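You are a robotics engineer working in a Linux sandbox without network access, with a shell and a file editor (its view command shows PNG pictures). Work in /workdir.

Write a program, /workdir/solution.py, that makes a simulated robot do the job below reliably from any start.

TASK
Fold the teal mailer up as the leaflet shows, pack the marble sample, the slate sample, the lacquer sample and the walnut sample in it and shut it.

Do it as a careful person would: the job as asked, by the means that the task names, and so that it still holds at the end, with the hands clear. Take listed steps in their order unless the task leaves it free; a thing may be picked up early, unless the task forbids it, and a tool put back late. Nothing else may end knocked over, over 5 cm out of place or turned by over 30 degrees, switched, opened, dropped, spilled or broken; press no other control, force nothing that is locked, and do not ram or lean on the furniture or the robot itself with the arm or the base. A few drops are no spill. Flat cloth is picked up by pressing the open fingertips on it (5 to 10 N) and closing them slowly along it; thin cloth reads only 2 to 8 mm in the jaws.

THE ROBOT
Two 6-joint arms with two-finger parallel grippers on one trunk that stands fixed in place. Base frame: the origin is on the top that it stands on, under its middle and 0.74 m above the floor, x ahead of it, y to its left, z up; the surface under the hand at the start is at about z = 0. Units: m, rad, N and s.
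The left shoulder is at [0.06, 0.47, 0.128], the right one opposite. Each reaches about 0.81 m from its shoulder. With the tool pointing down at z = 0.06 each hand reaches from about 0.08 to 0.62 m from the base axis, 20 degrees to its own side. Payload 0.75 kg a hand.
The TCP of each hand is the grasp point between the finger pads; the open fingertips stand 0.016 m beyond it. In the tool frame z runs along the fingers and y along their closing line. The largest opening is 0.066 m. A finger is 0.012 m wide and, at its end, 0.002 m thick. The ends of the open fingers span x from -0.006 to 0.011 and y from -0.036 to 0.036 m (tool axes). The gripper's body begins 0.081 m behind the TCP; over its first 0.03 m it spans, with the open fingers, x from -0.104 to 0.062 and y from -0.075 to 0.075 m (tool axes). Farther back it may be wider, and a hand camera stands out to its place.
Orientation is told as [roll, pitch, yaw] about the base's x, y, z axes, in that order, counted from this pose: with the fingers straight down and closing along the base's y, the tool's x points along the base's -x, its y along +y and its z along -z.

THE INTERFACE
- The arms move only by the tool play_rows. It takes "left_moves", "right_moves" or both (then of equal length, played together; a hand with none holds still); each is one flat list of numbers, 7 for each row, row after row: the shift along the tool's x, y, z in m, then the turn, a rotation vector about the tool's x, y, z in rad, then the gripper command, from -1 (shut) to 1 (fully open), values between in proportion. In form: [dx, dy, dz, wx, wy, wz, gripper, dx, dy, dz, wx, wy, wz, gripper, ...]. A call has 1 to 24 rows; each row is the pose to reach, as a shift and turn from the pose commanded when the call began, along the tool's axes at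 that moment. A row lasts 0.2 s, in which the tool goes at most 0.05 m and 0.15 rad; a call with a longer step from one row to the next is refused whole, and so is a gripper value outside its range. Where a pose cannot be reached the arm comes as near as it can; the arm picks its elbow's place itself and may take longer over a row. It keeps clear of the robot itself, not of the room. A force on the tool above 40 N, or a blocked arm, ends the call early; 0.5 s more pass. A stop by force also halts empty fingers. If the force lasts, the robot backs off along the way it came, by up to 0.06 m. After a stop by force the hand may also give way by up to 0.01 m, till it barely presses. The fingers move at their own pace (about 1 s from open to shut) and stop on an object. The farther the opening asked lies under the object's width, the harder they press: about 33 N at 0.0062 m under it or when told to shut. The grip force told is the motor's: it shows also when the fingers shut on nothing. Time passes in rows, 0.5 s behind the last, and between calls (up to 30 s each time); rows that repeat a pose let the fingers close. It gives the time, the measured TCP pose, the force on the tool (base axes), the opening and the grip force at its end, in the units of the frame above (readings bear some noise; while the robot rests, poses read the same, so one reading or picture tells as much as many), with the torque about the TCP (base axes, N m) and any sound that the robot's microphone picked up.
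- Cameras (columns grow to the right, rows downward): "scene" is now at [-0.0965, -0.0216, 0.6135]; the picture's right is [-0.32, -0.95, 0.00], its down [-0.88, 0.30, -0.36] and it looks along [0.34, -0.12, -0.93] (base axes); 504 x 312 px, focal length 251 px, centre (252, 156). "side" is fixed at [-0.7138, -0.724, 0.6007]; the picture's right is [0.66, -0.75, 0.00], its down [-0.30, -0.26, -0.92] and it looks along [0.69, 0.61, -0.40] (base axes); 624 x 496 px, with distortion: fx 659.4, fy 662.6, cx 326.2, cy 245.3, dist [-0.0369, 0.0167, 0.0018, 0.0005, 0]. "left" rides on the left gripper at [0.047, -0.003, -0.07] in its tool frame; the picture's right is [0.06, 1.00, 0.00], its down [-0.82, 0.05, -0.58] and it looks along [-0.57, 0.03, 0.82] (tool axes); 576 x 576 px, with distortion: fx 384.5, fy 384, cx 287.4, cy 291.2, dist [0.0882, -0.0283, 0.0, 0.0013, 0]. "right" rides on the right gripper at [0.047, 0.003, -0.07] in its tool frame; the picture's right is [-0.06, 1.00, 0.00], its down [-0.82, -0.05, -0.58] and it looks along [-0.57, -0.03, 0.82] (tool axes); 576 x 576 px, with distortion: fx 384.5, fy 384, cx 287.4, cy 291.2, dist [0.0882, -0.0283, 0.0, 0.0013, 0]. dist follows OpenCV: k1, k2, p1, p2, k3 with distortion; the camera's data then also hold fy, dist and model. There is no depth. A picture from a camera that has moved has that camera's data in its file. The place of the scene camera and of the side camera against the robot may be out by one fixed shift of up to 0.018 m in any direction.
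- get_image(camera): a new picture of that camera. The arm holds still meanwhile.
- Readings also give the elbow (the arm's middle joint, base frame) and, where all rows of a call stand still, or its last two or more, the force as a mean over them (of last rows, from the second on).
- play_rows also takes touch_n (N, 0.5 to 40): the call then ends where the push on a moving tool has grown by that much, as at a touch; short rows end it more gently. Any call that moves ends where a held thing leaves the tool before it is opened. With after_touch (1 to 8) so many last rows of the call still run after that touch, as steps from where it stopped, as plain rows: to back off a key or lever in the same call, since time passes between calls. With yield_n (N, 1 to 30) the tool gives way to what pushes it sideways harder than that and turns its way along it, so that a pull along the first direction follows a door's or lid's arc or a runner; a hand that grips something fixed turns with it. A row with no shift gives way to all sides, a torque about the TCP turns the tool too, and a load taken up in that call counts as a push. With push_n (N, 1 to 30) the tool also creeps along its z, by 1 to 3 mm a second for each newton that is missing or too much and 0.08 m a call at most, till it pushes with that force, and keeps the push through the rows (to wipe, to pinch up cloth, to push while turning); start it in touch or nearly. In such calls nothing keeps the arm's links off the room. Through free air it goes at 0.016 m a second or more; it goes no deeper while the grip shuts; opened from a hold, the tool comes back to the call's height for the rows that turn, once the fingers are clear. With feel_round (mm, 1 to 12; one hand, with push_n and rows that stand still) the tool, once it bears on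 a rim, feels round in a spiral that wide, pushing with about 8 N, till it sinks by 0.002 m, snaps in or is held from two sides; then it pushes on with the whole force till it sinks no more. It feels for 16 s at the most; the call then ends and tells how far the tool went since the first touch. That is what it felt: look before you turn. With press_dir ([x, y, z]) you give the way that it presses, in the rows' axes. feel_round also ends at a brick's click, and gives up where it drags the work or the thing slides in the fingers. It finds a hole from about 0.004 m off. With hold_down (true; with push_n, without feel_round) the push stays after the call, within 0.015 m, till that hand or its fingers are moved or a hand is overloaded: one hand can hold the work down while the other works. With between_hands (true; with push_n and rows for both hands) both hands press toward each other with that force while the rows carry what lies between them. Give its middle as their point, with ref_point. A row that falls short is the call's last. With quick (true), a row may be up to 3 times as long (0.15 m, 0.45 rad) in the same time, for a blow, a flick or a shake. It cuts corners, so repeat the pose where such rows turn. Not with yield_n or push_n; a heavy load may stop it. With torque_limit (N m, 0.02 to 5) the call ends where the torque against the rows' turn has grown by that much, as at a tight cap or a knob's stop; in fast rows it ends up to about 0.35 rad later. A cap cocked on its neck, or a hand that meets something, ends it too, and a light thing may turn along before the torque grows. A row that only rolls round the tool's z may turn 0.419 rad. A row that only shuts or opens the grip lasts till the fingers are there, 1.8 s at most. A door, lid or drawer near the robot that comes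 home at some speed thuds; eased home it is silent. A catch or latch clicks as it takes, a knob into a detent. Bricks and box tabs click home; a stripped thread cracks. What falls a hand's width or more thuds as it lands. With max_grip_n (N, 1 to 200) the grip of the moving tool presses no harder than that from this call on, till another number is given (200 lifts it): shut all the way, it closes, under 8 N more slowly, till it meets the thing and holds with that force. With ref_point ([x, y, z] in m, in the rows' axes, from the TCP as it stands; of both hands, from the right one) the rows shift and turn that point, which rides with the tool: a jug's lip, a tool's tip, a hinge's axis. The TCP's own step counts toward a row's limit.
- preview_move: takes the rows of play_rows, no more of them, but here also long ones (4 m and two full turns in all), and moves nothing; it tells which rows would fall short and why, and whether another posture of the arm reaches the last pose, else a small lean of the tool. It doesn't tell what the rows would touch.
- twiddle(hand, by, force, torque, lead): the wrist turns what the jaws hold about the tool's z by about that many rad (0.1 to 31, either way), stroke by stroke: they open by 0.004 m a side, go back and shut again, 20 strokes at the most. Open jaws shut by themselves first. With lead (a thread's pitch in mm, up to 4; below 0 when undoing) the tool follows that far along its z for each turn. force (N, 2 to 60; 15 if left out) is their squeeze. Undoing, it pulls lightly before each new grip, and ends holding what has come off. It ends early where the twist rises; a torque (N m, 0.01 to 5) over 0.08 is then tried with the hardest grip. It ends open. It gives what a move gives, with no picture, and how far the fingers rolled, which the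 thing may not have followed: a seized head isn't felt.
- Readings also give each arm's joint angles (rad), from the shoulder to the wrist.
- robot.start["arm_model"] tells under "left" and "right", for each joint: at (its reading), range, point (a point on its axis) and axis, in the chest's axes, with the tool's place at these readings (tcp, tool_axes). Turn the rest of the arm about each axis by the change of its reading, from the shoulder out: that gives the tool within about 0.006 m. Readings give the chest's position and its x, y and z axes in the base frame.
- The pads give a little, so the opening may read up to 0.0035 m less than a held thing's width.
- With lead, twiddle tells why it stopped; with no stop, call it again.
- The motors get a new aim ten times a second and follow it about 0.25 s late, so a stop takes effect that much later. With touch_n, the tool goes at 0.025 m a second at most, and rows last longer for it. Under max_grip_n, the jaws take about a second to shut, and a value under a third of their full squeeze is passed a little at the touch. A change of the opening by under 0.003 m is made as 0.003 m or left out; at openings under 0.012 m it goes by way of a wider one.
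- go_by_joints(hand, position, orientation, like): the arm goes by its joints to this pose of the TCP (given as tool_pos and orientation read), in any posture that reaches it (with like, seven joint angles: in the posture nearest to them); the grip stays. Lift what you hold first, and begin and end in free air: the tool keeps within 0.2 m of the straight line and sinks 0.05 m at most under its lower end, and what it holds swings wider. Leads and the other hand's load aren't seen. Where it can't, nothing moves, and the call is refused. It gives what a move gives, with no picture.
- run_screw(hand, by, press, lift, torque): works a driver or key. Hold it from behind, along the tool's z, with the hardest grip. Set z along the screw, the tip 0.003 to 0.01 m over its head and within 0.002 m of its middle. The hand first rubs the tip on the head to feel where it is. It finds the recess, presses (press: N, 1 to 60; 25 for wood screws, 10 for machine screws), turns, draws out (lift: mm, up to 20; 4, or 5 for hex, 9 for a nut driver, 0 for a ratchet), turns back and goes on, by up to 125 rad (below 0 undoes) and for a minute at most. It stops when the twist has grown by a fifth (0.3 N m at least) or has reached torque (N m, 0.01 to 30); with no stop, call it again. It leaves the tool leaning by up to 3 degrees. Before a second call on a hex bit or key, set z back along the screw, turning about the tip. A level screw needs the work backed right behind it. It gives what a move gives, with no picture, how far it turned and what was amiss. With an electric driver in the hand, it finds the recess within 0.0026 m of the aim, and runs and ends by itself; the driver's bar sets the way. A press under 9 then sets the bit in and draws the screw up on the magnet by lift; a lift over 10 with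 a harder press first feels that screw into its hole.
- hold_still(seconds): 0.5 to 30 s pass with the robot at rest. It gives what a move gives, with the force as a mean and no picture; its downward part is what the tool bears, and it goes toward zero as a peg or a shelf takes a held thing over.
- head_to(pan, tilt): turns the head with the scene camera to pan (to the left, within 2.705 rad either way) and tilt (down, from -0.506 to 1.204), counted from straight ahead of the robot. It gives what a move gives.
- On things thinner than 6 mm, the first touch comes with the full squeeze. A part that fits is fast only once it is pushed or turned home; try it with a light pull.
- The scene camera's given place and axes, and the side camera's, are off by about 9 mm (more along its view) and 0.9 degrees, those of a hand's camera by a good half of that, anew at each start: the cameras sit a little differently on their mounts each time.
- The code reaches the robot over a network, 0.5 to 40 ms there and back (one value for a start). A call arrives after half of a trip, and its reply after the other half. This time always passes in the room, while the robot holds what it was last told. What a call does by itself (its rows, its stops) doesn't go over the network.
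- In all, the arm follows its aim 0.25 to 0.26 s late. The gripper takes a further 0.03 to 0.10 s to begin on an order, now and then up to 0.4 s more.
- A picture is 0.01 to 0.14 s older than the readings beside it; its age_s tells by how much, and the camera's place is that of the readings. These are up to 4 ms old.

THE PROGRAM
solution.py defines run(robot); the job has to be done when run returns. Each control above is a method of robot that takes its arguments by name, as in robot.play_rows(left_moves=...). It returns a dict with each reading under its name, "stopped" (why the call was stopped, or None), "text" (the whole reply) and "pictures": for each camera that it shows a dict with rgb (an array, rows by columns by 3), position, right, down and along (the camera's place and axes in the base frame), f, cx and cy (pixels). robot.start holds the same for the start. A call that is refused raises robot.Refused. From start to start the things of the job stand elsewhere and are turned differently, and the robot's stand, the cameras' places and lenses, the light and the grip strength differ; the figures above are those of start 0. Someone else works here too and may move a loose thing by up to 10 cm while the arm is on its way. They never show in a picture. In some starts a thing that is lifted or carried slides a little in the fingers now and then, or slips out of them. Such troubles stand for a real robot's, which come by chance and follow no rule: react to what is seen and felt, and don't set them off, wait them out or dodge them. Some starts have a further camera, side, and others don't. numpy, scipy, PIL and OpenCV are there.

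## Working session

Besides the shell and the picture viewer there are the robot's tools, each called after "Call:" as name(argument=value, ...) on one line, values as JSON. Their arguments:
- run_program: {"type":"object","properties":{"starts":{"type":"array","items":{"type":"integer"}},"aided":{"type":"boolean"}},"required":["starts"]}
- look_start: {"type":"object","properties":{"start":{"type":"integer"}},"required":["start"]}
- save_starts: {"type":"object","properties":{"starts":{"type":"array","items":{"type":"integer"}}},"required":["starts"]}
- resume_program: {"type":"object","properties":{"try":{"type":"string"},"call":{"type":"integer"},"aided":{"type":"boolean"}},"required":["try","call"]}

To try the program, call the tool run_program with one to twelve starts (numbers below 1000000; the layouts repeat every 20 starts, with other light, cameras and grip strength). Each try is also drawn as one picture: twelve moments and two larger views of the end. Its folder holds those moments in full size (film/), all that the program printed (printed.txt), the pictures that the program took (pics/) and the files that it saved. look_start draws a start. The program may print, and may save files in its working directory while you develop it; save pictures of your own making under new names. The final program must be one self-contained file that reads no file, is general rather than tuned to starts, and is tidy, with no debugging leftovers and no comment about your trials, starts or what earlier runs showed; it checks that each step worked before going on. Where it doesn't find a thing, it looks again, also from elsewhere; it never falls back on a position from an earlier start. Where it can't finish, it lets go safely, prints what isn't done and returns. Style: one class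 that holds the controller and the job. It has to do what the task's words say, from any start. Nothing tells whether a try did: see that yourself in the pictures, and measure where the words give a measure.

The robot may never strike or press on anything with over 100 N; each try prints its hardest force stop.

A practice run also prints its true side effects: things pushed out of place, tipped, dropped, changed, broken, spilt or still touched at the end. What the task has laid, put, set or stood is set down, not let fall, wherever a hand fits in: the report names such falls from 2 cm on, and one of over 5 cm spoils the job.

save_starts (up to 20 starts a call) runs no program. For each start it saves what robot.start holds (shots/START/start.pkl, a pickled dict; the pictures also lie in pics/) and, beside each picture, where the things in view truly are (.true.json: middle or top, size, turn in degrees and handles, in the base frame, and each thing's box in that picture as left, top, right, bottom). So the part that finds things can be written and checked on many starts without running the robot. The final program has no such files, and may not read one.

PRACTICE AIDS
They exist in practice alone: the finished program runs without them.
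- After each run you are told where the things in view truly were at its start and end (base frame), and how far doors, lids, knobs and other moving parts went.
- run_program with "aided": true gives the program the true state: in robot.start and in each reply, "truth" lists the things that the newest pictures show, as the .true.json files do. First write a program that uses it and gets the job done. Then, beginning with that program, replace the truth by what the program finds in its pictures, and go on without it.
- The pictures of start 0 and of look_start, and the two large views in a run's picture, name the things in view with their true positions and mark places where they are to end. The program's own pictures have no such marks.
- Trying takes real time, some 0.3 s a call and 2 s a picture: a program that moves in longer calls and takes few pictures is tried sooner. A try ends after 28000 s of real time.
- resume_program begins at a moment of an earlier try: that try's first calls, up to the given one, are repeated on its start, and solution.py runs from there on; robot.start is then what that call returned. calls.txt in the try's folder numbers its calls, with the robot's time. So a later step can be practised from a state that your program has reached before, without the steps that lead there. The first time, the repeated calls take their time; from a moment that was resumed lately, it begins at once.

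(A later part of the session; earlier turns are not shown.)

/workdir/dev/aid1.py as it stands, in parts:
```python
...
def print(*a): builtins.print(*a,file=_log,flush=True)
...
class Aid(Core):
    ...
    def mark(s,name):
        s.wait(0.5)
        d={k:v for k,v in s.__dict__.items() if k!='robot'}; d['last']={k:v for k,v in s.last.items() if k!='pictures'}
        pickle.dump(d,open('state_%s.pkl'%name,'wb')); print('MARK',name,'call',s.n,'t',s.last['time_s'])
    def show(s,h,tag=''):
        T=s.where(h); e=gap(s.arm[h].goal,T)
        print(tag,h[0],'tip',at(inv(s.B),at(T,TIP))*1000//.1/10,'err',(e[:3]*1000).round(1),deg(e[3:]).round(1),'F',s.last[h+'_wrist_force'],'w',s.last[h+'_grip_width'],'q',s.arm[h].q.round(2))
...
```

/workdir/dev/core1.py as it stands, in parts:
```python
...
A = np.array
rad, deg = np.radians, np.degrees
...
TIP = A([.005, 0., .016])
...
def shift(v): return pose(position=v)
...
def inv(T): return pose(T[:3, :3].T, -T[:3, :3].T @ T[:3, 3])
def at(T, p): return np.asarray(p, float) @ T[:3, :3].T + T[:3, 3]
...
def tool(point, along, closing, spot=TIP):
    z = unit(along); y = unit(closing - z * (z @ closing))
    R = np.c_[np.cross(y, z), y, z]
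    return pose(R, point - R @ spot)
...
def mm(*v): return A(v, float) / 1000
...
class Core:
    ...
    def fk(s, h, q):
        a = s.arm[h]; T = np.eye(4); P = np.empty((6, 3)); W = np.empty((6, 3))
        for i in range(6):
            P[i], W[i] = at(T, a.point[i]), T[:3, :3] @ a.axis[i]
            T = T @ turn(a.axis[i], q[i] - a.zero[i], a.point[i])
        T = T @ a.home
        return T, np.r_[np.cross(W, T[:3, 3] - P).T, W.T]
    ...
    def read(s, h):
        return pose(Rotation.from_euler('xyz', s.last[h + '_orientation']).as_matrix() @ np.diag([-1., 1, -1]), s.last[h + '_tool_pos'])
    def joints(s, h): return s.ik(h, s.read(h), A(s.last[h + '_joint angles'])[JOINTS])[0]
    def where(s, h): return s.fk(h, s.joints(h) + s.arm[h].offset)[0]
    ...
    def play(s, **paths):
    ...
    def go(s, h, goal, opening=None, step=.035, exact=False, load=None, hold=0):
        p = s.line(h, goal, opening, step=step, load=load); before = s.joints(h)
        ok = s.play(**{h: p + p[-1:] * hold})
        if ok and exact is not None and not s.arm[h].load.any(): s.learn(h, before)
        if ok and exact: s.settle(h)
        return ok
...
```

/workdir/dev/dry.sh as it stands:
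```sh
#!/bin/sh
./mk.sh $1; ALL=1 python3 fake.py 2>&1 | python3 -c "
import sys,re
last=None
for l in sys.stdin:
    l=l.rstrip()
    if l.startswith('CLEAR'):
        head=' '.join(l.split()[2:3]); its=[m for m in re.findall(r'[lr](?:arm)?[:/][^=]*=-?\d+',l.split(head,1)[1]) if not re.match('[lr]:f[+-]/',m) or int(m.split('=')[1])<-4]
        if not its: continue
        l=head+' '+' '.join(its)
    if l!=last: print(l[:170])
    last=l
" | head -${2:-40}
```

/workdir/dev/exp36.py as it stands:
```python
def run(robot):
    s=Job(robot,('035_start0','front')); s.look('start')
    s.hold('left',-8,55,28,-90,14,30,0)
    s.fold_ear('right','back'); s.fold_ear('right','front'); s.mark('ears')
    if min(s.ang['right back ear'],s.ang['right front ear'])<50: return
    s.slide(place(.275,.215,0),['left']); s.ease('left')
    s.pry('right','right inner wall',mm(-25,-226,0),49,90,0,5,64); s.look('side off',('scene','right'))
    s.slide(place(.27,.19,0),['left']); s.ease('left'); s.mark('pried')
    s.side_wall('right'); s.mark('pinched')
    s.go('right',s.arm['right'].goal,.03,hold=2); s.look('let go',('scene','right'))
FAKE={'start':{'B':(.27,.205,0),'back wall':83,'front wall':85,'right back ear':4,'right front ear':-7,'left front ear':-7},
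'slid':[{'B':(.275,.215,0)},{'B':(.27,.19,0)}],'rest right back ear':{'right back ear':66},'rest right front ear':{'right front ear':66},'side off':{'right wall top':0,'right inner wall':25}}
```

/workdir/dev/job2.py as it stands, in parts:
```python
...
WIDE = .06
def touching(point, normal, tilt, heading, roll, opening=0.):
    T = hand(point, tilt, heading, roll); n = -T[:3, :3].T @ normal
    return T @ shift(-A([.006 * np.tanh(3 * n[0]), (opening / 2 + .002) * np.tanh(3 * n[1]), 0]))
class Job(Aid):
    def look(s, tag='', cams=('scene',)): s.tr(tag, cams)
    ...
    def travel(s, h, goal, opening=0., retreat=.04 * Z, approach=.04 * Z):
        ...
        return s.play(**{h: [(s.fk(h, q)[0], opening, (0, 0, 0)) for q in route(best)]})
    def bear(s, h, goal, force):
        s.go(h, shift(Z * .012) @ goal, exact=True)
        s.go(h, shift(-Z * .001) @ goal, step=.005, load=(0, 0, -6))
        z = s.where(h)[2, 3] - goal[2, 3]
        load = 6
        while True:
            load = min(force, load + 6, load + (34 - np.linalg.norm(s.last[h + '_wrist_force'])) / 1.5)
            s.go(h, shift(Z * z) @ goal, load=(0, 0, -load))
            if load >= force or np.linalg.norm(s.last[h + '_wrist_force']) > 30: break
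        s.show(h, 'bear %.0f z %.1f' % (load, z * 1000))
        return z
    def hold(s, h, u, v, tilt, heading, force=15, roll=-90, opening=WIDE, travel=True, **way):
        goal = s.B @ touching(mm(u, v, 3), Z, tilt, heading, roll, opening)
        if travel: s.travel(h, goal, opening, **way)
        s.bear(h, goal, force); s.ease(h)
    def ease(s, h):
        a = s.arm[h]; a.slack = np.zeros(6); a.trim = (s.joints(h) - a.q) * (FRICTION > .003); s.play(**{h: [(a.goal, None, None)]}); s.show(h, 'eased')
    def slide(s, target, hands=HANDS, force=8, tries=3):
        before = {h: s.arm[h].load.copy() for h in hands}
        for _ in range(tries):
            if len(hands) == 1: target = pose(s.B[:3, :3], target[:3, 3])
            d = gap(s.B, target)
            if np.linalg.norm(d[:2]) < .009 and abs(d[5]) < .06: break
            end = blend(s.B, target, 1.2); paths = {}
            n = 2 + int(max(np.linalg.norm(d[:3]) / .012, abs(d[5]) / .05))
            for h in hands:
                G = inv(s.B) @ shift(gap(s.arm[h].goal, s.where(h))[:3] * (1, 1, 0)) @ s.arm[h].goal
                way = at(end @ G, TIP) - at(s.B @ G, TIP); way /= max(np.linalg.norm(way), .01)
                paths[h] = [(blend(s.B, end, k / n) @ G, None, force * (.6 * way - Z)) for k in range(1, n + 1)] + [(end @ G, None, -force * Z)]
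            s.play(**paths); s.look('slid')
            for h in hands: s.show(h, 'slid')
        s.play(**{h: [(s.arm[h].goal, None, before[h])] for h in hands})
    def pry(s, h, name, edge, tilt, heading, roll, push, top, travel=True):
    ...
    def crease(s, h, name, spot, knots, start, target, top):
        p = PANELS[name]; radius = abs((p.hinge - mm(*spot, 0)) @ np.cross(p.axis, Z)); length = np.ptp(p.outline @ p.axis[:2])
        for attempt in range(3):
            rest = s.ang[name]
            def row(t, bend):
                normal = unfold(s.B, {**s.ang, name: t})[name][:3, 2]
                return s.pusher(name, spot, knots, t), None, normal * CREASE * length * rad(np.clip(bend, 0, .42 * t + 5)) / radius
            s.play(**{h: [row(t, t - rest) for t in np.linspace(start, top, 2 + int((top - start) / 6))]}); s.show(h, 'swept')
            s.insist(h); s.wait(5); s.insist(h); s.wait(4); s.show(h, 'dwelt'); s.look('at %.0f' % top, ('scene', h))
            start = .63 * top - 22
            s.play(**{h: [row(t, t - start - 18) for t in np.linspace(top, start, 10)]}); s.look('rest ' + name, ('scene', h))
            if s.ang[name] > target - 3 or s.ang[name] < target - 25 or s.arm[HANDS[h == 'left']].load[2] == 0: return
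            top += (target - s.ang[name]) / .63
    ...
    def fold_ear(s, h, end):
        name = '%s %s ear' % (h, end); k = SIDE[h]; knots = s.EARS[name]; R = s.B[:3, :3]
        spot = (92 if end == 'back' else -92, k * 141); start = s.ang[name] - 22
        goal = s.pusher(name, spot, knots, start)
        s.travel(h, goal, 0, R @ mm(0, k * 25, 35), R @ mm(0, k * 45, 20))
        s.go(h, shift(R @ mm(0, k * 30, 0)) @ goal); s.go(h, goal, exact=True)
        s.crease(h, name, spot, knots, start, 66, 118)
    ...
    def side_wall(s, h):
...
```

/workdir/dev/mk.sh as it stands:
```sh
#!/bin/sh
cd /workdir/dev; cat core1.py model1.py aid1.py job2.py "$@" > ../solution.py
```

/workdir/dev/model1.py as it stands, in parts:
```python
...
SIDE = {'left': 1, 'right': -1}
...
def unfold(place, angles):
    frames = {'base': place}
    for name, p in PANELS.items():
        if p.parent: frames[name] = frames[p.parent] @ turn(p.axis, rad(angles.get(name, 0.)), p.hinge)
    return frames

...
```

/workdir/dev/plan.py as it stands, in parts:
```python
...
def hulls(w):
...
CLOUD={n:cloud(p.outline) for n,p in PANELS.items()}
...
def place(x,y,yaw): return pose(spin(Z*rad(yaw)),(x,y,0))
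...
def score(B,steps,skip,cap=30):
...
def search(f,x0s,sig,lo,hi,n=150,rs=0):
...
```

Call:
resume_program(try="035_start0", call=141, aided=true)

```text
start 0: the program ran to its end; ended at 277 s after 58 calls; force stops 1, the hardest at 40 N; side effects: mailer is still touched; mailer right front ear is still touched; picture: runs/036_start0/film.png
truly, at the start (base frame, m): teal mailer middle [0.125, 0.146, 0.002], turned -92.0 degrees; marble sample middle [0.141, -0.23, 0.014], turned 179.0 degrees; teal mailer inside top [0.129, 0.146, 0.003], turned -92.0 degrees; slate sample middle [0.056, -0.318, 0.014], turned 179.0 degrees; lacquer sample middle [0.063, -0.225, 0.014], turned 173.0 degrees; walnut sample middle [0.134, -0.324, 0.014], turned 173.0 degrees; fingertip towel middle [0.454, 0.679, 0.019], its own corners [[0.475, 0.755, 0.003], [0.546, 0.674, 0.003], [0.334, 0.617, 0.003], [0.465, 0.736, 0.029]], 33% lying open; teal mailer left lid wing middle [0.315, 0.249, 0.002], turned to 0.0 degrees (shut 90.0, open 0.0); blue pyjama top middle [0.324, -0.4, 0.029], its own corners (two of the hem, then the upper outer ends) [[0.372, -0.42, 0.002], [0.306, -0.414, 0.001], [0.238, -0.42, 0.001], [0.389, -0.362, 0.001]], the middle of its top edge [0.269, -0.385, 0.022], 20% lying open; fingertip towel middle [0.28, 0.71, 0.023], its own corners [[0.336, 0.695, 0.003], [0.292, 0.608, 0.003], [0.227, 0.621, 0.003], [0.358, 0.745, 0.003]], 27% lying open; teal mailer left back ear middle [0.222, 0.265, 0.002], turned to 0.0 degrees (shut 90.0, open 0.0); teal mailer left inner wall middle [0.133, 0.345, 0.002], turned to 0.0 degrees (shut 90.0, open 0.0); teal mailer left wall top middle [0.132, 0.311, 0.002], turned to 0.0 degrees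 (shut 90.0, open 0.0); sample board middle [0.098, -0.274, 0.005], turned 176.0 degrees; teal mailer left outer wall middle [0.13, 0.276, 0.002], turned to 0.0 degrees (shut 90.0, open 0.0); teal mailer tuck flap middle [0.397, 0.135, 0.002], turned to -0.0 degrees (shut 90.0, open 0.0)
truly, at the end (base frame, m): teal mailer middle [0.305, 0.22, 0.002], turned -64.0 degrees; marble sample middle [0.141, -0.23, 0.014], turned 179.0 degrees; teal mailer inside top [0.309, 0.222, 0.003], turned -64.0 degrees; slate sample middle [0.056, -0.318, 0.014], turned 179.0 degrees; lacquer sample middle [0.063, -0.225, 0.014], turned 173.0 degrees; walnut sample middle [0.134, -0.324, 0.014], turned 173.0 degrees; teal mailer right front ear middle [0.313, 0.088, 0.03], turned to 8.9 degrees (shut 90.0, open 0.0); teal mailer right outer wall middle [0.363, 0.104, 0.002], turned to -0.0 degrees (shut 90.0, open 0.0); teal mailer left outer wall middle [0.247, 0.337, 0.002], turned to 0.1 degrees (shut 90.0, open 0.0); teal mailer right wall top middle [0.378, 0.073, 0.002], turned to 0.4 degrees (shut 90.0, open 0.0); teal mailer front wall middle [0.255, 0.196, 0.032], turned to 101.7 degrees (shut 90.0, open 0.0); teal mailer left front ear middle [0.198, 0.304, 0.032], turned to -7.2 degrees (shut 90.0, open 0.0); teal mailer right inner wall middle [0.393, 0.042, 0.002], turned to 0.3 degrees (shut 90.0, open 0.0); teal mailer back wall middle [0.364, 0.25, 0.033], turned to 82.1 degrees (shut 90.0, open 0.0); teal mailer left back ear middle [0.317, 0.362, 0.03], turned to -16.6 degrees (shut 90.0, open 0.0); teal mailer left wall top middle [0.232, 0.368, 0.002], turned to 0.0 degrees (shut 90.0, open 0.0)
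truly, parts that move: teal mailer left lid wing turns from 90 (shut) to 0 (open) degrees: 0 at the start, 0 to 0.2 on the way, 0.2 at the end; teal mailer left back ear turns from 90 (shut) to 0 (open) degrees: 0 at the start, -16.7 to 0 on the way, -16.6 at the end; teal mailer left inner wall turns from 90 (shut) to 0 (open) degrees: 0 at the start, 0 to 0 on the way, 0 at the end; teal mailer left wall top turns from 90 (shut) to 0 (open) degrees: 0 at the start, 0 to 0 on the way, 0 at the end; teal mailer left outer wall turns from 90 (shut) to 0 (open) degrees: 0 at the start, 0 to 1.5 on the way, 0.1 at the end; teal mailer tuck flap turns from 90 (shut) to 0 (open) degrees: -0 at the start, -1.3 to -0 on the way, -1.2 at the end; teal mailer right back ear turns from 90 (shut) to 0 (open) degrees: 3 at the start, -36.5 to 63.9 on the way, 23.4 at the end; teal mailer front wall turns from 90 (shut) to 0 (open) degrees: -0 at the start, -0 to 145.6 on the way, 101.7 at the end
```

```bash
cd /workdir; cut -c1-170 runs/036_start0/log.txt | sed "s/'lfe': [-0-9.]*,\?//; s/'lbe': [-0-9.]*,\?//"
```

```text
TR start t 174.7 [0.27, 0.205, 0.002] -0.1 tilt 0 {'rbe': 4.1, 'rfe': -7.3, 'fwa': 84.9, 'bwa': 83.0, }
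route left cost 0.47 trials 7 rows 38 ends [0.03  0.027]
bear 14 z 0.4 l tip [-6.8 52.4  4.9] err [-1.1  0.4  0. ] [ 0.  -0.3 -0.6] F [-0.3, -2.3, 10.6] w 0.0 q [ 0.5  -0.05  2.53  0.87  0.58  2.39]
eased l tip [-6.9 52.4  4.9] err [-1.1  0.4  0. ] [-0.1 -0.4 -0.9] F [-0.3, -0.1, 15.7] w 0.0 q [ 0.5  -0.05  2.53  0.87  0.58  2.39]
route right cost 0.32 trials 15 rows 22 ends [ 0.03  -0.016]
swept r tip [ 20.2 -75.7  34.1] err [-0.4  3.4 -0.5] [ 0.4 -0.5  0.9] F [-3.3, -10.8, 0.8] w 0.0 q [ 1.29  0.92  0.76 -0.27  1.18 -2.33]
dwelt r tip [ 22.4 -77.9  36.7] err [1.8 1.2 2.1] [ 0.6 -0.2 -0. ] F [2.7, 11.5, -0.6] w 0.0 q [ 1.29  0.92  0.76 -0.27  1.18 -2.33]
TR at 118 t 233.6 [0.278, 0.207, 0.002] 5.1 tilt 0 {'rbe': 23.6, 'rfe': -7.3, 'fwa': 84.6,  'bwa': 84.4, }
TR rest right back ear t 236.2 [0.278, 0.207, 0.002] 5.1 tilt 0 {'rbe': 23.6, 'fwa': 84.6,  'rfe': -7.3, 'bwa': 84.4, }
route right cost 0.32 trials 6 rows 32 ends [0.024 0.024]
swept r tip [-39.5 -72.   33.3] err [-18.8   6.5  -1. ] [0.2 1.  1.3] F [-4.2, -10.8, 0.9] w 0.0 q [1.24 0.77 1.03 0.   0.94 2.71]
dwelt r tip [-20.4 -82.8  31.9] err [ 0.9 -2.2 -2.2] [-0.5  0.2  0.3] F [-2.8, 2.9, -0.2] w 0.0 q [1.24 0.77 1.03 0.   0.94 2.71]
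TR at 118 t 273.7 [0.294, 0.213, 0.002] 16.6 tilt 0 {'rfe': 4.2, 'fwa': 109.9,  'bwa': 83.4,  'rwat': 1.2, 'rbe': 23.4}
TR rest right front ear t 276.4 [0.305, 0.22, 0.002] 26.3 tilt 0 {'rfe': 8.9, 'fwa': 101.7,  'bwa': 82.1, }
MARK ears call 199 t 277.5
```

```bash
cd /workdir/runs/036_start0; grep -n "stop" calls.txt | head -3 | cut -c1-200; ls pics | grep png | tr '\n' ' '; python3 -c "
import cv2,numpy as np,glob
f=sorted(glob.glob('pics/*.png')); f=f[-8:]; print(f)
S=[cv2.resize(cv2.imread(x)[20:212,150:406],None,fx=1.5,fy=1.5,interpolation=cv2.INTER_CUBIC) for x in f if 'scene' in x]
H=[cv2.resize(cv2.imread(x),(384,384)) for x in f if 'right' in x]
cv2.imwrite('/tmp/a.png',np.vstack([np.hstack(S),np.hstack(H)]))"
```

```text
172_scene.png 208_scene.png 209_right.png 211_scene.png 212_right.png 231_scene.png 232_right.png 234_scene.png 235_right.png ['pics/208_scene.png', 'pics/209_right.png', 'pics/211_scene.png', 'pics/212_right.png', 'pics/231_scene.png', 'pics/232_right.png', 'pics/234_scene.png', 'pics/235_right.png']
```

View /tmp/a.png

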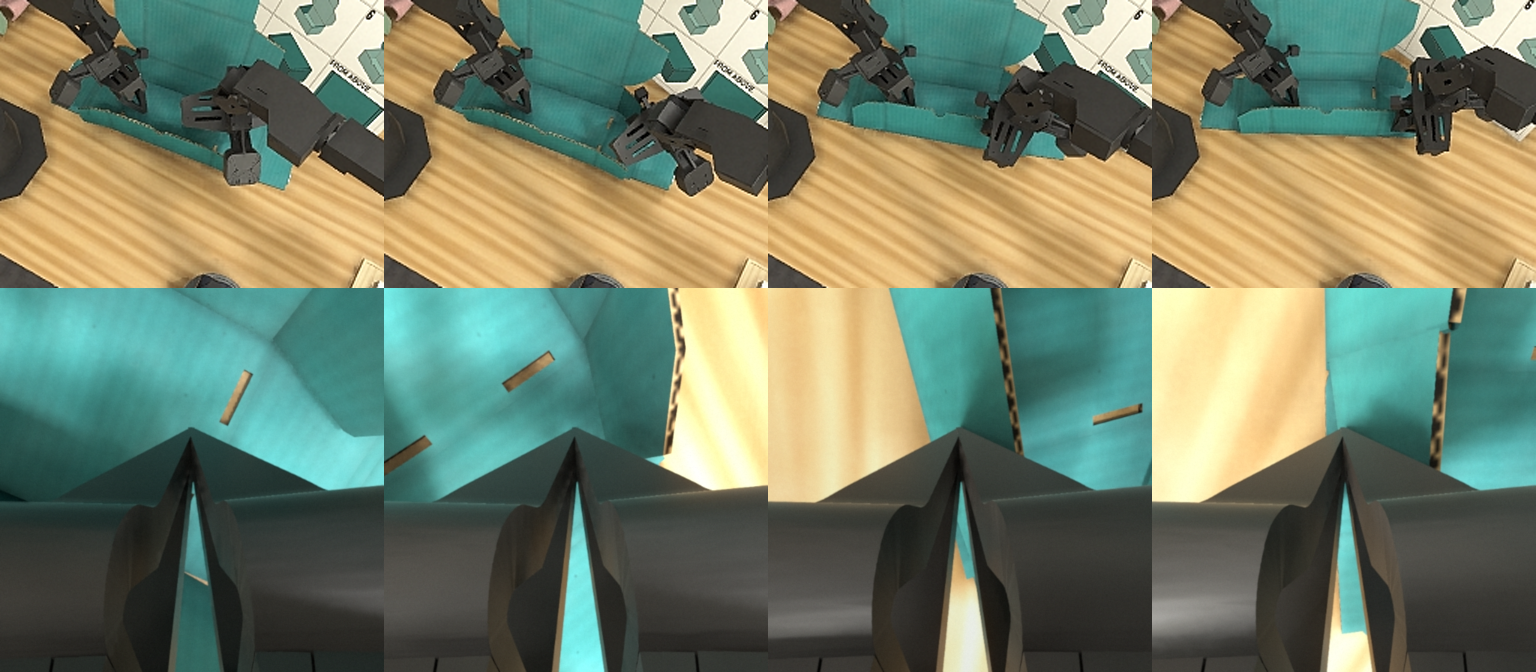

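```bash
cd /workdir/dev; python3 - <<'E'
s=open('job2.py').read()
a=s.index("    def bear("); b=s.index("    def slide(")
s=s[:a]+'''    def bear(s, h, goal, force):
        s.go(h, shift(Z * .012) @ goal, exact=True)
        s.go(h, shift(-Z * .001) @ goal, step=.005, load=(0, 0, -6))
        z = s.where(h)[2, 3] - goal[2, 3]
        s.lean_on(h, force)
        return z
    def lean_on(s, h, force):
        a = s.arm[h]; a.q = s.joints(h); a.goal = s.where(h); a.trim = np.zeros(6); load = min(force, 6)
        a.slack = -np.tanh(s.fk(h, a.q + a.offset)[1][2] / .02)
        while True:
            s.play(**{h: [(a.goal, None, (0, 0, -load))]}); felt = np.linalg.norm(s.last[h + '_wrist_force'])
            if load >= force or felt > 29: break
            load = min(force, load + 6, load + (33 - felt) / 1.3)
        s.show(h, 'lean %.0f' % load)
    def hold(s, h, u, v, tilt, heading, force=15, roll=-90, opening=WIDE, travel=True, **way):
        goal = s.B @ touching(mm(u, v, 3), Z, tilt, heading, roll, opening)
        if travel: s.travel(h, goal, opening, **way)
        s.bear(h, goal, force)
'''+s[b:]
s=s.replace("        s.play(**{h: [(s.arm[h].goal, None, before[h])] for h in hands})","        for h in hands: s.lean_on(h, -before[h][2])")
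s=s.replace("""            s.play(**{h: [row(t, t - rest) for t in np.linspace(start, top, 2 + int((top - start) / 6))]}); s.show(h, 'swept')""",
"""            for part in np.array_split(np.linspace(start, top, 2 + int((top - start) / 6)), 5):
                s.play(**{h: [row(t, t - rest) for t in part]}); s.show(h, 'swept %.0f' % part[-1]); s.look()""")
s=s.replace("k * 141); start = s.ang[name] - 22","k * 136); start = s.ang[name] - 25")
open('job2.py','w').write(s)
E
sed -i "s/ s.ease('left');//; s/; s.ease('left')//; s/28,-90,14,30,0/28,-90,18,30,0/" exp36.py; ./dry.sh exp36.py 60 | grep -v route
```

```text
go<fold_ear:422 r:f-/right back ear=-7
crease<fold_ear:423 r:f-/right back ear=-6 r:f+/right back ear=-5
crease<fold_ear:423 r:f+/right front ear=-5
crease<fold_ear:423 r:f+/right front ear=-5 r:f-/right front ear=-5
MARK ears call 179 t 263.9
MARK pried call 197 t 288.09999999999997
side_wall:443 r:f-/right front ear=-6
side_wall:443 r:f-/right front ear=-7
go<side_wall:444 r:f-/right front ear=-8
MARK pinched call 209 t 306.0999999999999
go:146 r:f-/right front ear=-5
 time 307.19999999999993
```

Call:
resume_program(try="035_start0", call=141, aided=true)

```text
start 0: the program ran to its end; ended at 281 s after 72 calls; force stops 0; side effects: mailer is still touched; mailer right front ear is still touched; picture: runs/037_start0/film.png
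truly, at the start (base frame, m): teal mailer middle [0.125, 0.146, 0.002], turned -92.0 degrees; marble sample middle [0.141, -0.23, 0.014], turned 179.0 degrees; teal mailer inside top [0.129, 0.146, 0.003], turned -92.0 degrees; slate sample middle [0.056, -0.318, 0.014], turned 179.0 degrees; lacquer sample middle [0.063, -0.225, 0.014], turned 173.0 degrees; walnut sample middle [0.134, -0.324, 0.014], turned 173.0 degrees; fingertip towel middle [0.454, 0.679, 0.019], its own corners [[0.475, 0.755, 0.003], [0.546, 0.674, 0.003], [0.334, 0.617, 0.003], [0.465, 0.736, 0.029]], 33% lying open; teal mailer left lid wing middle [0.315, 0.249, 0.002], turned to 0.0 degrees (shut 90.0, open 0.0); blue pyjama top middle [0.324, -0.4, 0.029], its own corners (two of the hem, then the upper outer ends) [[0.372, -0.42, 0.002], [0.306, -0.414, 0.001], [0.238, -0.42, 0.001], [0.389, -0.362, 0.001]], the middle of its top edge [0.269, -0.385, 0.022], 20% lying open; fingertip towel middle [0.28, 0.71, 0.023], its own corners [[0.336, 0.695, 0.003], [0.292, 0.608, 0.003], [0.227, 0.621, 0.003], [0.358, 0.745, 0.003]], 27% lying open; teal mailer left back ear middle [0.222, 0.265, 0.002], turned to 0.0 degrees (shut 90.0, open 0.0); teal mailer left inner wall middle [0.133, 0.345, 0.002], turned to 0.0 degrees (shut 90.0, open 0.0); teal mailer left wall top middle [0.132, 0.311, 0.002], turned to 0.0 degrees (shut 90.0, open 0.0); sample board middle [0.098, -0.274, 0.005], turned 176.0 degrees; teal mailer left outer wall middle [0.13, 0.276, 0.002], turned to 0.0 degrees (shut 90.0, open 0.0); teal mailer tuck flap middle [0.397, 0.135, 0.002], turned to -0.0 degrees (shut 90.0, open 0.0)
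truly, at the end (base frame, m): teal mailer middle [0.302, 0.271, 0.002], turned -53.0 degrees; marble sample middle [0.141, -0.23, 0.014], turned 179.0 degrees; teal mailer inside top [0.305, 0.273, 0.003], turned -53.0 degrees; slate sample middle [0.056, -0.318, 0.014], turned 179.0 degrees; lacquer sample middle [0.063, -0.225, 0.014], turned 173.0 degrees; walnut sample middle [0.134, -0.324, 0.014], turned 173.0 degrees; teal mailer front wall middle [0.253, 0.234, 0.033], turned to 90.4 degrees (shut 90.0, open 0.0); teal mailer right front ear middle [0.328, 0.137, 0.032], turned to 4.2 degrees (shut 90.0, open 0.0); teal mailer right wall top middle [0.401, 0.139, 0.002], turned to 0.2 degrees (shut 90.0, open 0.0); teal mailer right outer wall middle [0.38, 0.167, 0.002], turned to 0.0 degrees (shut 90.0, open 0.0); teal mailer right inner wall middle [0.422, 0.112, 0.002], turned to 0.0 degrees (shut 90.0, open 0.0); teal mailer left front ear middle [0.177, 0.33, 0.032], turned to -7.2 degrees (shut 90.0, open 0.0); teal mailer back wall middle [0.357, 0.312, 0.032], turned to 77.8 degrees (shut 90.0, open 0.0); teal mailer left outer wall middle [0.224, 0.375, 0.002], turned to 0.1 degrees (shut 90.0, open 0.0); teal mailer right back ear middle [0.401, 0.212, 0.036], turned to 64.4 degrees (shut 90.0, open 0.0); teal mailer left wall top middle [0.203, 0.403, 0.002], turned to 0.0 degrees (shut 90.0, open 0.0)
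truly, parts that move: teal mailer left lid wing turns from 90 (shut) to 0 (open) degrees: 0 at the start, 0 to 0.2 on the way, 0.2 at the end; teal mailer left back ear turns from 90 (shut) to 0 (open) degrees: 0 at the start, -16.7 to 0 on the way, -16.6 at the end; teal mailer left inner wall turns from 90 (shut) to 0 (open) degrees: 0 at the start, 0 to 0 on the way, -0 at the end; teal mailer left wall top turns from 90 (shut) to 0 (open) degrees: 0 at the start, 0 to 0 on the way, 0 at the end; teal mailer left outer wall turns from 90 (shut) to 0 (open) degrees: 0 at the start, 0 to 0.1 on the way, 0.1 at the end; teal mailer tuck flap turns from 90 (shut) to 0 (open) degrees: -0 at the start, -1.2 to -0 on the way, -1.2 at the end; teal mailer right outer wall turns from 90 (shut) to 0 (open) degrees: -0 at the start, -0.2 to 0.1 on the way, 0 at the end; teal mailer right wall top turns from 90 (shut) to 0 (open) degrees: 0.1 at the start, 0.1 to 1 on the way, 0.2 at the end
```

```bash
cd /workdir; cat > lg.sh <<'E'
#!/bin/sh
sed "s/'lfe': [-0-9.]*,\? \?//; s/'lbe': [-0-9.]*,\? \?//; s/, 0.002\]/]/; s/tilt 0 //; s/'//g; s/  */ /g; s/ q \[.*//" /workdir/runs/$1_start${2:-0}/log.txt | grep -v "^route" | cut -c1-150
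E
chmod +x lg.sh; ./lg.sh 037
```

```text
TR start t 174.7 [0.27, 0.205] -0.1 {rbe: 4.1, rfe: -7.3, fwa: 84.9, bwa: 83.0, }
lean 18 l tip [-7.8 51.5 4.9] err [-0. -0.1 -0.1] [-0.1 -0.4 -0.3] F [0.8, -1.4, 20.2] w 0.0
 TEXT stopped in row 1 (right hand): the arm was blocked (hand on something outside); the commanded pose is now the measured one
swept 2 r tip [ 68.1 -136.2 29.9] err [ 1.6 1.5 -2. ] [0.2 0.4 0.6] F [1.2, 0.6, -3.5] w 0.0
TR t 216.3 [0.272, 0.204] 1.1 {rbe: 25.8, fwa: 84.8, bwa: 93.1, }
swept 31 r tip [ 45.9 -134.6 31.3] err [ 5.2 -0.2 1.5] [ 0.2 -0. 0.2] F [0.1, -7.2, 1.9] w 0.0
TR t 217.8 [0.272, 0.204] 1.0 {rbe: 38.7, fwa: 84.8, bwa: 93.4, }
swept 60 r tip [ 30.6 -122.1 28.9] err [ 6.4 -0.4 1.3] [ 0.4 -0. 0.2] F [0.9, -8.8, 1.9] w 0.0
TR t 219.4 [0.272, 0.204] 0.9 {rbe: 63.0, fwa: 84.8, rfe: -7.3, bwa: 92.4}
swept 89 r tip [ 19. -100.6 28.2] err [2.1 1.5 0.4] [0.4 0.1 0.8] F [-1.5, -10.5, 0.6] w 0.0
TR t 221.0 [0.271, 0.204] 0.5 {rbe: 92.7, rfe: -7.3, fwa: 84.8, bwa: 92.2, }
swept 118 r tip [ 18.9 -77.4 27.5] err [-0.8 4. -0.8] [ 0.1 -0.3 1.3] F [-3.4, -10.5, -0.2] w 0.0
TR t 222.5 [0.272, 0.204] 0.5 {rbe: 119.3, fwa: 84.8, rfe: -7.3, bwa: 82.9, }
dwelt r tip [ 19.7 -82.7 28.4] err [ 0.3 -1.1 0.1] [-0.1 0.2 -0.3] F [0.1, 3.7, -2.9] w 0.0
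TR at 118 t 236.9 [0.272, 0.204] 0.7 {rbe: 112.6, fwa: 84.8, rfe: -7.3, bwa: 79.2, }
TR rest right back ear t 239.5 [0.272, 0.204] 0.9 {rbe: 64.8, fwa: 84.8, rfe: -7.2, bwa: 78.1}
swept -3 r tip [ -74.3 -131.1 32. ] err [-2.3 0.9 -0.3] [-0.1 0.1 0.3] F [1.0, 6.7, 0.0] w 0.0
TR t 260.4 [0.274, 0.204] 2.0 {rfe: 1.4, fwa: 86.5, bwa: 78.2, }
swept 31 r tip [ -46.1 -134. 32.6] err [-2.1 0.5 0.4] [ 0.1 -0. 0.5] F [-0.2, 0.4, 0.3] w 0.0
TR t 262.2 [0.278, 0.206] 6.0 {rfe: 10.4, fwa: 94.9, bwa: 78.5, }
swept 60 r tip [ -24.9 -119.5 28. ] err [-0.7 2.8 0.7] [ 0.7 -0. 0.4] F [-4.0, -7.5, -0.1] w 0.0
TR t 263.7 [0.296, 0.22] 16.6 {rfe: 3.0, fwa: 92.2, rwat: 1.0, bwa: 78.3, rbe: 64.5}
swept 89 r tip [-25.6 -94. 29.5] err [-8.5 6.5 0.7] [0.5 0.7 1. ] F [-4.3, -10.3, 0.5] w 0.0
TR t 265.4 [0.303, 0.25] 28.1 {rfe: 3.0, fwa: 96.1, rwat: 0.6, bwa: 77.8, rbe: 64.5}
 ik miss 0.024
 TEXT right hand out of reach, approached as far as the arm can: row 4 (row 4: the arm is stretched; short by 0.008 m and 0.017 rad)
swept 118 r tip [-36.8 -88.7 50.7] err [0. 0. 0.] [0. 0. 0.] F [-2.0, -4.4, 0.1] w 0.0
TR t 266.9 [0.302, 0.269] 36.4 {fwa: 96.1, rfe: 3.4, bwa: 77.8, rbe: 64.5}
dwelt r tip [-59.3 -97.4 50.9] err [-0.1 0.5 0.1] [0.2 0. 0. ] F [-1.2, -2.4, 1.3] w 0.0
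TR at 118 t 276.9 [0.302, 0.269] 36.5 {fwa: 95.7, rfe: 3.4, bwa: 77.8, rbe: 64.4}
 ik miss 0.067
TR rest right front ear t 279.6 [0.302, 0.271] 36.9 {fwa: 90.5, rfe: 4.0, bwa: 77.8, rbe: 64.4}
MARK ears call 213 t 280.7
```

```bash
cd /workdir/dev; grep -o "'lbe': [-0-9.]*" ../runs/037_start0/log.txt | uniq -c
cat > p12.py <<'E'
from plan import *
import sys,plan
exec(open('job2.py').read().split('class Job')[0])
side=sys.argv[1]; k=SIDE[side]
B=place(.27,.205,0) if side=='right' else place(.26,.09,0)
for wall,d in(('back',1),('front',-1)):
    name='%s %s ear'%(side,wall); c=CLOUD[name]; hi=c[(abs(c[:,0])-.0615)>.72*(abs(c[:,1])-.095)]
    e0=-25 if name!='right back ear' else -5
    def steps(x,es=(e0,20,55,90,120)):
        out=[]
        for e in es:
            t=(e-e0)/(120-e0); ang={'back wall':87,'front wall':86,side+' front ear':-7}; ang[name]=e
            if wall=='front': ang[side+' back ear']=68
            F=unfold(np.eye(4),ang)[name]
            T=touching(at(F,mm(d*(61.5+16),k*138,0)),-F[:3,2],*(x[:3]*(1-t)+x[3:6]*t))
            out.append((e,ang,{side:(T,0)}))
        return out
    def f(x,es=(e0,20,55,90,120)):
        st=steps(x,es); v,w=score(B,st,[(side,name)]); tot=np.exp(v)
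        for e,ang,H in st:
            L=at(inv(H[side][0])@unfold(np.eye(4),ang)[name],hi)
            dd=min((L@hulls(0)[n][0][:,:3].T+hulls(0)[n][0][:,3]).max(1).min() for n in('f+','f-'))*1000-1.5
            tot+=np.exp(-(dd+4)/3); w=min(w,(dd+6,'shaft@%d'%e))
        return np.log(tot),w
    g=[(f(A([t,-k*h,r]*2,float),(e0,120))[0],[t,-k*h,r]*2) for t in(25,40,55) for h in(20,45,70,95) for r in range(-180,180,30)]
    g.sort(); seen=[]
    for v,x in g:
        if all(abs((x[2]-y[2]+180)%360-180)>50 for y in seen): seen.append(x)
    for x in seen[:4]:
        r=search(f,[x],A([5,9,12,5,9,12]),[0,-180,-270,0,-180,-270],[75,180,270,75,180,270],n=130)[0]; print(name,r,flush=True)
E
python3 p12.py right > /tmp/r.txt & python3 p12.py left; wait; cat /tmp/r.txt
```

```text
      5 'lbe': -16.7
      2 'lbe': -16.6
left back ear (np.float64(2.31), [43.0, -67.0, 62.0, 36.0, -71.0, 70.0], -1, 'shaft@20')
left back ear (np.float64(1.81), [53.0, -87.0, 3.0, 42.0, -78.0, -2.0], 5, 'shaft@-25')
left back ear (np.float64(2.46), [53.0, -68.0, -131.0, 47.0, -62.0, -99.0], 1, 'shaft@20')
left back ear (np.float64(1.95), [40.0, -68.0, 131.0, 35.0, -74.0, 74.0], 4, 'shaft@-25')
left front ear (np.float64(2.04), [13.0, -78.0, 82.0, 34.0, -81.0, 62.0], 0, 'shaft@20')
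left front ear (np.float64(2.28), [26.0, -103.0, -16.0, 22.0, -96.0, -3.0], 0, 'shaft@20')
left front ear (np.float64(2.06), [13.0, -78.0, -105.0, 37.0, -85.0, -89.0], 0, 'shaft@20')
left front ear (np.float64(2.22), [19.0, -40.0, 153.0, 32.0, -78.0, 160.0], -1, 'shaft@-25')
right back ear (np.float64(2.05), [44.0, 40.0, 93.0, 37.0, 60.0, 154.0], 2, 'shaft@-5')
right back ear (np.float64(2.08), [48.0, 89.0, -202.0, 53.0, 89.0, -184.0], 3, 'shaft@-5')
right back ear (np.float64(2.06), [52.0, 31.0, -27.0, 41.0, 63.0, -5.0], 2, 'shaft@20')
right back ear (np.float64(2.36), [48.0, 81.0, -91.0, 50.0, 85.0, -92.0], 2, 'shaft@20')
right front ear (np.float64(1.69), [37.0, 46.0, -47.0, 36.0, 82.0, -93.0], 3, 'shaft@-25')
right front ear (np.float64(1.76), [39.0, 108.0, 131.0, 34.0, 90.0, 110.0], 4, 'shaft@-25')
right front ear (np.float64(1.77), [49.0, 129.0, -145.0, 39.0, 80.0, -187.0], 3, 'shaft@20')
right front ear (np.float64(1.73), [50.0, 102.0, -6.0, 39.0, 79.0, 15.0], 4, 'shaft@20')
```

```bash
cd /workdir/dev; cat > p14.py <<'E'
from plan import *
import sys,plan
side=sys.argv[1]; k=SIDE[side]
B=place(.27,.205,0) if side=='right' else place(.26,.09,0)
def fork(name,ang,e,flip,slant,ln,lag,w):
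    d=1 if 'back' in name else -1
    F=lambda t: unfold(np.eye(4),{**ang,name:t})[name]
    R=F(e-lag)[:3,:3]; along=R@A([-d*np.cos(rad(slant)),-k*np.sin(rad(slant)),0])*np.cos(rad(ln))+R[:,2]*np.sin(rad(ln))
    return tool(at(F(e),mm(d*79,k*137,0)),along,flip*R[:,2],TIP-Y*flip*w/2000)
for wall,d in(('back',1),('front',-1)):
    name='%s %s ear'%(side,wall); c=CLOUD[name]; hi=c[(abs(c[:,0])-.0615)>.72*(abs(c[:,1])-.095)]
    e0={'right back ear':0,'left back ear':-20}.get(name,-10)
    for flip in(1,-1):
      def steps(x,es):
        out=[]
        for e in es:
            t=(e-e0)/(120-e0); ang={'back wall':87,'front wall':86,side+' front ear':-7}; ang[name]=e
            if wall=='front': ang[side+' back ear']=68
            w=36+(x[6]-36)*t
            out.append((e,ang,{side:(fork(name,ang,e,flip,*(x[:3]*(1-t)+x[3:6]*t),w),w/1000)}))
        return out
      def f(x,es=(e0,25,58,90,120)):
        st=steps(x,es); v,w=score(B,st,[(side,name)]); tot=np.exp(v)
        for e,ang,H in st:
            T,ww=H[side]; M=inv(T)@unfold(np.eye(4),ang)[name]; hh=hulls(ww)
            dist=lambda n,P:(at(M,P)@hh[n][0][:,:3].T+hh[n][0][:,3]).max(1).min()*1000-1.5
            dd=dist('f-' if flip>0 else 'f+',hi); do=dist('f+' if flip>0 else 'f-',c)
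            tot+=np.exp(-(dd+3)/2)+np.exp(-(do+3)/5); w=min(w,(dd+10,'shaft@%d'%e),(do+5,'other@%d'%e))
        return np.log(tot),w
      x0=[[s0,10,0,s1,15,g,20] for s0 in(10,30,50) for s1 in(0,20,40) for g in(10,35)]
      r=search(f,x0,A([6,4,6,8,5,8,4]),[-20,0,-30,-30,0,-10,12],[70,30,30,70,45,60,40],n=120)
      print(name,flip,min(r),flush=True)
E
python3 p14.py right > /tmp/r.txt & python3 p14.py left; wait; cat /tmp/r.txt
```

```text
left back ear 1 (np.float64(2.14), [38.0, 6.0, -15.0, 33.0, 14.0, 29.0, 26.0], -1, 'l:cube/left lid wing@-20')
left back ear -1 (np.float64(2.78), [50.0, 8.0, -19.0, 38.0, 13.0, 30.0, 36.0], -6, 'l:cube/front wall@120')
left front ear 1 (np.float64(1.16), [7.0, 19.0, -6.0, 4.0, 22.0, 19.0, 40.0], 11, 'shaft@120')
left front ear -1 (np.float64(1.74), [10.0, 11.0, -30.0, 19.0, 43.0, 48.0, 40.0], 6, 'l:d405/left lid wing@120')
right back ear 1 (np.float64(2.39), [48.0, 1.0, 8.0, 44.0, 9.0, 60.0, 19.0], -1, 'r:cube/right front ear@120')
right back ear -1 (np.float64(1.89), [40.0, 9.0, -12.0, 32.0, 44.0, 49.0, 38.0], 3, 'r:cube/right lid wing@0')
right front ear 1 (np.float64(2.33), [48.0, 11.0, -3.0, -20.0, 29.0, 32.0, 29.0], -6, 'r:d405/table@-10')
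right front ear -1 (np.float64(1.06), [11.0, 25.0, -16.0, 5.0, 25.0, 18.0, 40.0], 10, 'r:f+/right back ear@120')
```

```bash
cd /workdir/dev; cat > exp38.py <<'E'
def run(robot):
    s=Job(robot,('033_start0','pried')); s.look('start'); s.lean_on('left',16)
    s.side_wall('right'); s.mark('pinched')
    s.go('right',s.arm['right'].goal,.03,hold=2); s.look('let go',('scene','right'))
FAKE={'start':{'B':(.272,.189,3.5),'back wall':73,'front wall':75,'right back ear':69,'right front ear':73,'right inner wall':25}}
E
./dry.sh exp38.py
```

```text
side_wall:443 r:f-/right front ear=-5
side_wall:443 r:f-/right front ear=-7
go<side_wall:444 r:f-/right front ear=-9
MARK pinched call 243 t 304.7999999999999
 time 305.8999999999999
```

Call:
resume_program(try="033_start0", call=228, aided=true)

```text
start 0: the program ran to its end; ended at 307 s after 40 calls; force stops 2, the hardest at 40 N; side effects: mailer right side is still touched; mailer right front ear is still touched; picture: runs/038_start0/film.png
truly, at the start (base frame, m): teal mailer middle [0.125, 0.146, 0.002], turned -92.0 degrees; marble sample middle [0.141, -0.23, 0.014], turned 179.0 degrees; teal mailer inside top [0.129, 0.146, 0.003], turned -92.0 degrees; slate sample middle [0.056, -0.318, 0.014], turned 179.0 degrees; lacquer sample middle [0.063, -0.225, 0.014], turned 173.0 degrees; walnut sample middle [0.134, -0.324, 0.014], turned 173.0 degrees; fingertip towel middle [0.454, 0.679, 0.019], its own corners [[0.475, 0.755, 0.003], [0.546, 0.674, 0.003], [0.334, 0.617, 0.003], [0.465, 0.736, 0.029]], 33% lying open; teal mailer left lid wing middle [0.315, 0.249, 0.002], turned to 0.0 degrees (shut 90.0, open 0.0); blue pyjama top middle [0.324, -0.4, 0.029], its own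 corners (two of the hem, then the upper outer ends) [[0.372, -0.42, 0.002], [0.306, -0.414, 0.001], [0.238, -0.42, 0.001], [0.389, -0.362, 0.001]], the middle of its top edge [0.269, -0.385, 0.022], 20% lying open; fingertip towel middle [0.28, 0.71, 0.023], its own corners [[0.336, 0.695, 0.003], [0.292, 0.608, 0.003], [0.227, 0.621, 0.003], [0.358, 0.745, 0.003]], 27% lying open; teal mailer left back ear middle [0.222, 0.265, 0.002], turned to 0.0 degrees (shut 90.0, open 0.0); teal mailer left inner wall middle [0.133, 0.345, 0.002], turned to 0.0 degrees (shut 90.0, open 0.0); teal mailer left wall top middle [0.132, 0.311, 0.002], turned to 0.0 degrees (shut 90.0, open 0.0); sample board middle [0.098, -0.274, 0.005], turned 176.0 degrees; teal mailer left outer wall middle [0.13, 0.276, 0.002], turned to 0.0 degrees (shut 90.0, open 0.0); teal mailer tuck flap middle [0.397, 0.135, 0.002], turned to -0.0 degrees (shut 90.0, open 0.0)
truly, at the end (base frame, m): teal mailer middle [0.292, 0.36, 0.002], turned -92.0 degrees; marble sample middle [0.141, -0.23, 0.014], turned 179.0 degrees; slate sample middle [0.056, -0.318, 0.014], turned 179.0 degrees; lacquer sample middle [0.063, -0.225, 0.014], turned 173.0 degrees; walnut sample middle [0.134, -0.324, 0.014], turned 173.0 degrees; teal mailer right front ear middle [0.243, 0.255, 0.037], turned to 64.2 degrees (shut 90.0, open 0.0); teal mailer right outer wall middle [0.288, 0.231, 0.006], turned to 9.0 degrees (shut 90.0, open 0.0); teal mailer right back ear middle [0.335, 0.254, 0.038], turned to 68.0 degrees (shut 90.0, open 0.0); teal mailer right wall top middle [0.287, 0.196, 0.012], turned to 1.3 degrees (shut 90.0, open 0.0); teal mailer right inner wall middle [0.286, 0.171, 0.034], turned to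 33.5 degrees (shut 90.0, open 0.0); teal mailer front wall middle [0.223, 0.363, 0.032], turned to 74.8 degrees (shut 90.0, open 0.0); teal mailer back wall middle [0.363, 0.358, 0.032], turned to 72.3 degrees (shut 90.0, open 0.0); teal mailer right lid wing middle [0.388, 0.247, 0.12], turned to 0.9 degrees (shut 90.0, open 0.0); teal mailer lid middle [0.391, 0.357, 0.119], turned to -0.3 degrees (shut 90.0, open 0.0); teal mailer left front ear middle [0.226, 0.485, 0.03], turned to -2.3 degrees (shut 90.0, open 0.0); teal mailer left outer wall middle [0.296, 0.49, 0.002], turned to 0.0 degrees (shut 90.0, open 0.0)
truly, parts that move: teal mailer left lid wing turns from 90 (shut) to 0 (open) degrees: 0 at the start, 0 to 0.2 on the way, 0.2 at the end; teal mailer left back ear turns from 90 (shut) to 0 (open) degrees: 0 at the start, -1 to 0 on the way, -0.9 at the end; teal mailer left inner wall turns from 90 (shut) to 0 (open) degrees: 0 at the start, 0 to 0 on the way, -0 at the end; teal mailer left wall top turns from 90 (shut) to 0 (open) degrees: 0 at the start, 0 to 0 on the way, -0 at the end; teal mailer left outer wall turns from 90 (shut) to 0 (open) degrees: 0 at the start, 0 to 0.6 on the way, 0 at the end; teal mailer tuck flap turns from 90 (shut) to 0 (open) degrees: -0 at the start, -0 to -0 on the way, -0 at the end; teal mailer right outer wall turns from 90 (shut) to 0 (open) degrees: 0 at the start, -0.1 to 32.3 on the way, 9 at the end; teal mailer right back ear turns from 90 (shut) to 0 (open) degrees: -4 at the start, -4 to 122.7 on the way, 68 at the end
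```

```bash
cd /workdir; ./lg.sh 038
```

```text
TR start t 284.7 [0.272, 0.189] 3.5 {fwa: 74.8, riwa: 25.4, rfe: 73.0, bwa: 72.9, rbe: 68.7}
lean 16 l tip [-15.3 44.6 4.9] err [-0.2 0.3 0. ] [ 0. -0.5 -0.4] F [1.4, -3.2, 15.3] w 0.0
TR under t 290.1 [0.273, 0.193] 4.3 {riwa: 23.3, fwa: 74.8, rwat: -0.9, bwa: 72.9, rfe: 73.0}
 TEXT stopped in row 2 (left hand): the force on the tool passed its limit at 40 N (the readings are from after the stop); the commanded pose is now t
[ 0. 48. 46. 42. 0.] r tip [ -14.1 -232.2 14. ] err [0. 0. 0.] [0. 0. 0.] F [3.1, 1.5, -0.4] w 0.0219
TR t 291.0 [0.275, 0.197] 5.7 {riwa: 26.6, fwa: 74.8, lowa: 0.6, rwat: -0.6, bwa: 72.9, rfe: 72.9}
[20. 60. 44. 45. 0.] r tip [ -23.7 -194. 49.9] err [-3.8 1.5 3.7] [ 0.3 0.3 -0.5] F [-0.7, -3.4, -1.0] w 0.0657
TR t 292.8 [0.275, 0.21] 4.8 {riwa: 48.7, fwa: 74.8, rwat: 9.3, bwa: 72.9, rowa: 15.4, rfe: 72.8}
[51. 70. 42. 45. 8.] r tip [ -27.8 -141.7 70.9] err [-7.7 1.9 1. ] [-0.2 0.6 0.4] F [-2.6, -6.1, 0.8] w 0.0657
TR t 294.5 [0.275, 0.245] 1.4 {riwa: 52.4, fwa: 74.8, rwat: 10.2, bwa: 72.4, rowa: 32.3, rfe: 72.5, rbe: 68.3, rlwi: 0.9}
[80. 78. 40. 40. 14.] r tip [-21.6 -98.9 61.8] err [-1.6 -1.1 -3.6] [-0.4 0.4 -0.7] F [-1.8, -9.7, 2.2] w 0.066
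TR t 296.2 [0.28, 0.33] -1.7 {rfe: 72.2, riwa: 58.9, rowa: 24.0, rwat: 11.4, rbe: 68.1, fwa: 74.8, bwa: 72.3, rlwi: 0.9, }
 ik miss 0.05
 TEXT right hand out of reach, approached as far as the arm can: row 3 (row 3: the arm would meet the other arm; short by 0.012 m and 0.0 rad) | stopp
[90. 92. 40. 28. 20.] r tip [ -3.6 -120.4 75.9] err [0. 0. 0.] [0. 0. 0.] F [2.4, 5.8, 2.7] w 0.0483
TR t 297.8 [0.291, 0.359] 1.4 {rfe: 68.2, rowa: 20.8, riwa: 59.9, rbe: 68.1, rwat: 8.5, fwa: 74.8, rlwi: 0.9, bwa: 72.4, }
 ik miss 0.112
[ 90. 125. 40. 12. 24.] r tip [ -62. -170.7 74.1] err [-38.8 -92.9 28.3] [8.6 2.1 3.7] F [-2.1, -9.6, -1.0] w 0.0393
TR t 299.6 [0.292, 0.358] -0.8 {rfe: 67.6, rowa: 18.8, rbe: 68.0, rwat: 3.5, riwa: 41.6, fwa: 74.8, bwa: 72.3, rlwi: 0.9, }
 ik miss 0.128
[ 90. 160. 38. 4. 25.] r tip [ -57.3 -197. 63.1] err [ -37.9 -109. 28.6] [9.6 2.5 3.4] F [1.7, 6.5, 0.3] w 0.0204
TR t 301.4 [0.292, 0.359] -1.4 {rfe: 66.2, rowa: 12.5, rbe: 68.0, rwat: 1.3, riwa: 33.5, fwa: 74.8, bwa: 72.3, rlwi: 0.9, }
 ik miss 0.132
[ 90. 180. 38. 2. 25.] r tip [ -54.3 -204.4 70.9] err [ -36.2 -111.1 41.4] [10.8 2.2 2.5] F [-1.5, -6.8, -0.4] w 0.009
TR t 303.2 [0.292, 0.36] -1.7 {rfe: 64.3, rowa: 9.0, rbe: 68.0, rwat: 1.4, riwa: 33.5, fwa: 74.8, bwa: 72.3, rlwi: 0.9, }
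 ik miss 0.132
pinched r tip [ -54.3 -208.7 59. ] err [ -36.6 -113.6 29.6] [9.3 2.3 2.8] F [0.3, -4.3, -2.5] w 0.0
TR pinched t 304.8 [0.292, 0.36] -1.7 {rfe: 64.2, rowa: 9.0, rbe: 68.0, rwat: 1.3, riwa: 33.5, fwa: 74.8, bwa: 72.3, rlwi: 0.9, }
MARK pinched call 265 t 305.8
 ik miss 0.132
TR let go t 307.4 [0.292, 0.36] -1.7 {rfe: 64.2, rowa: 9.0, rbe: 68.0, rwat: 1.3, riwa: 33.5, fwa: 74.8, bwa: 72.3, rlwi: 0.9, }
```

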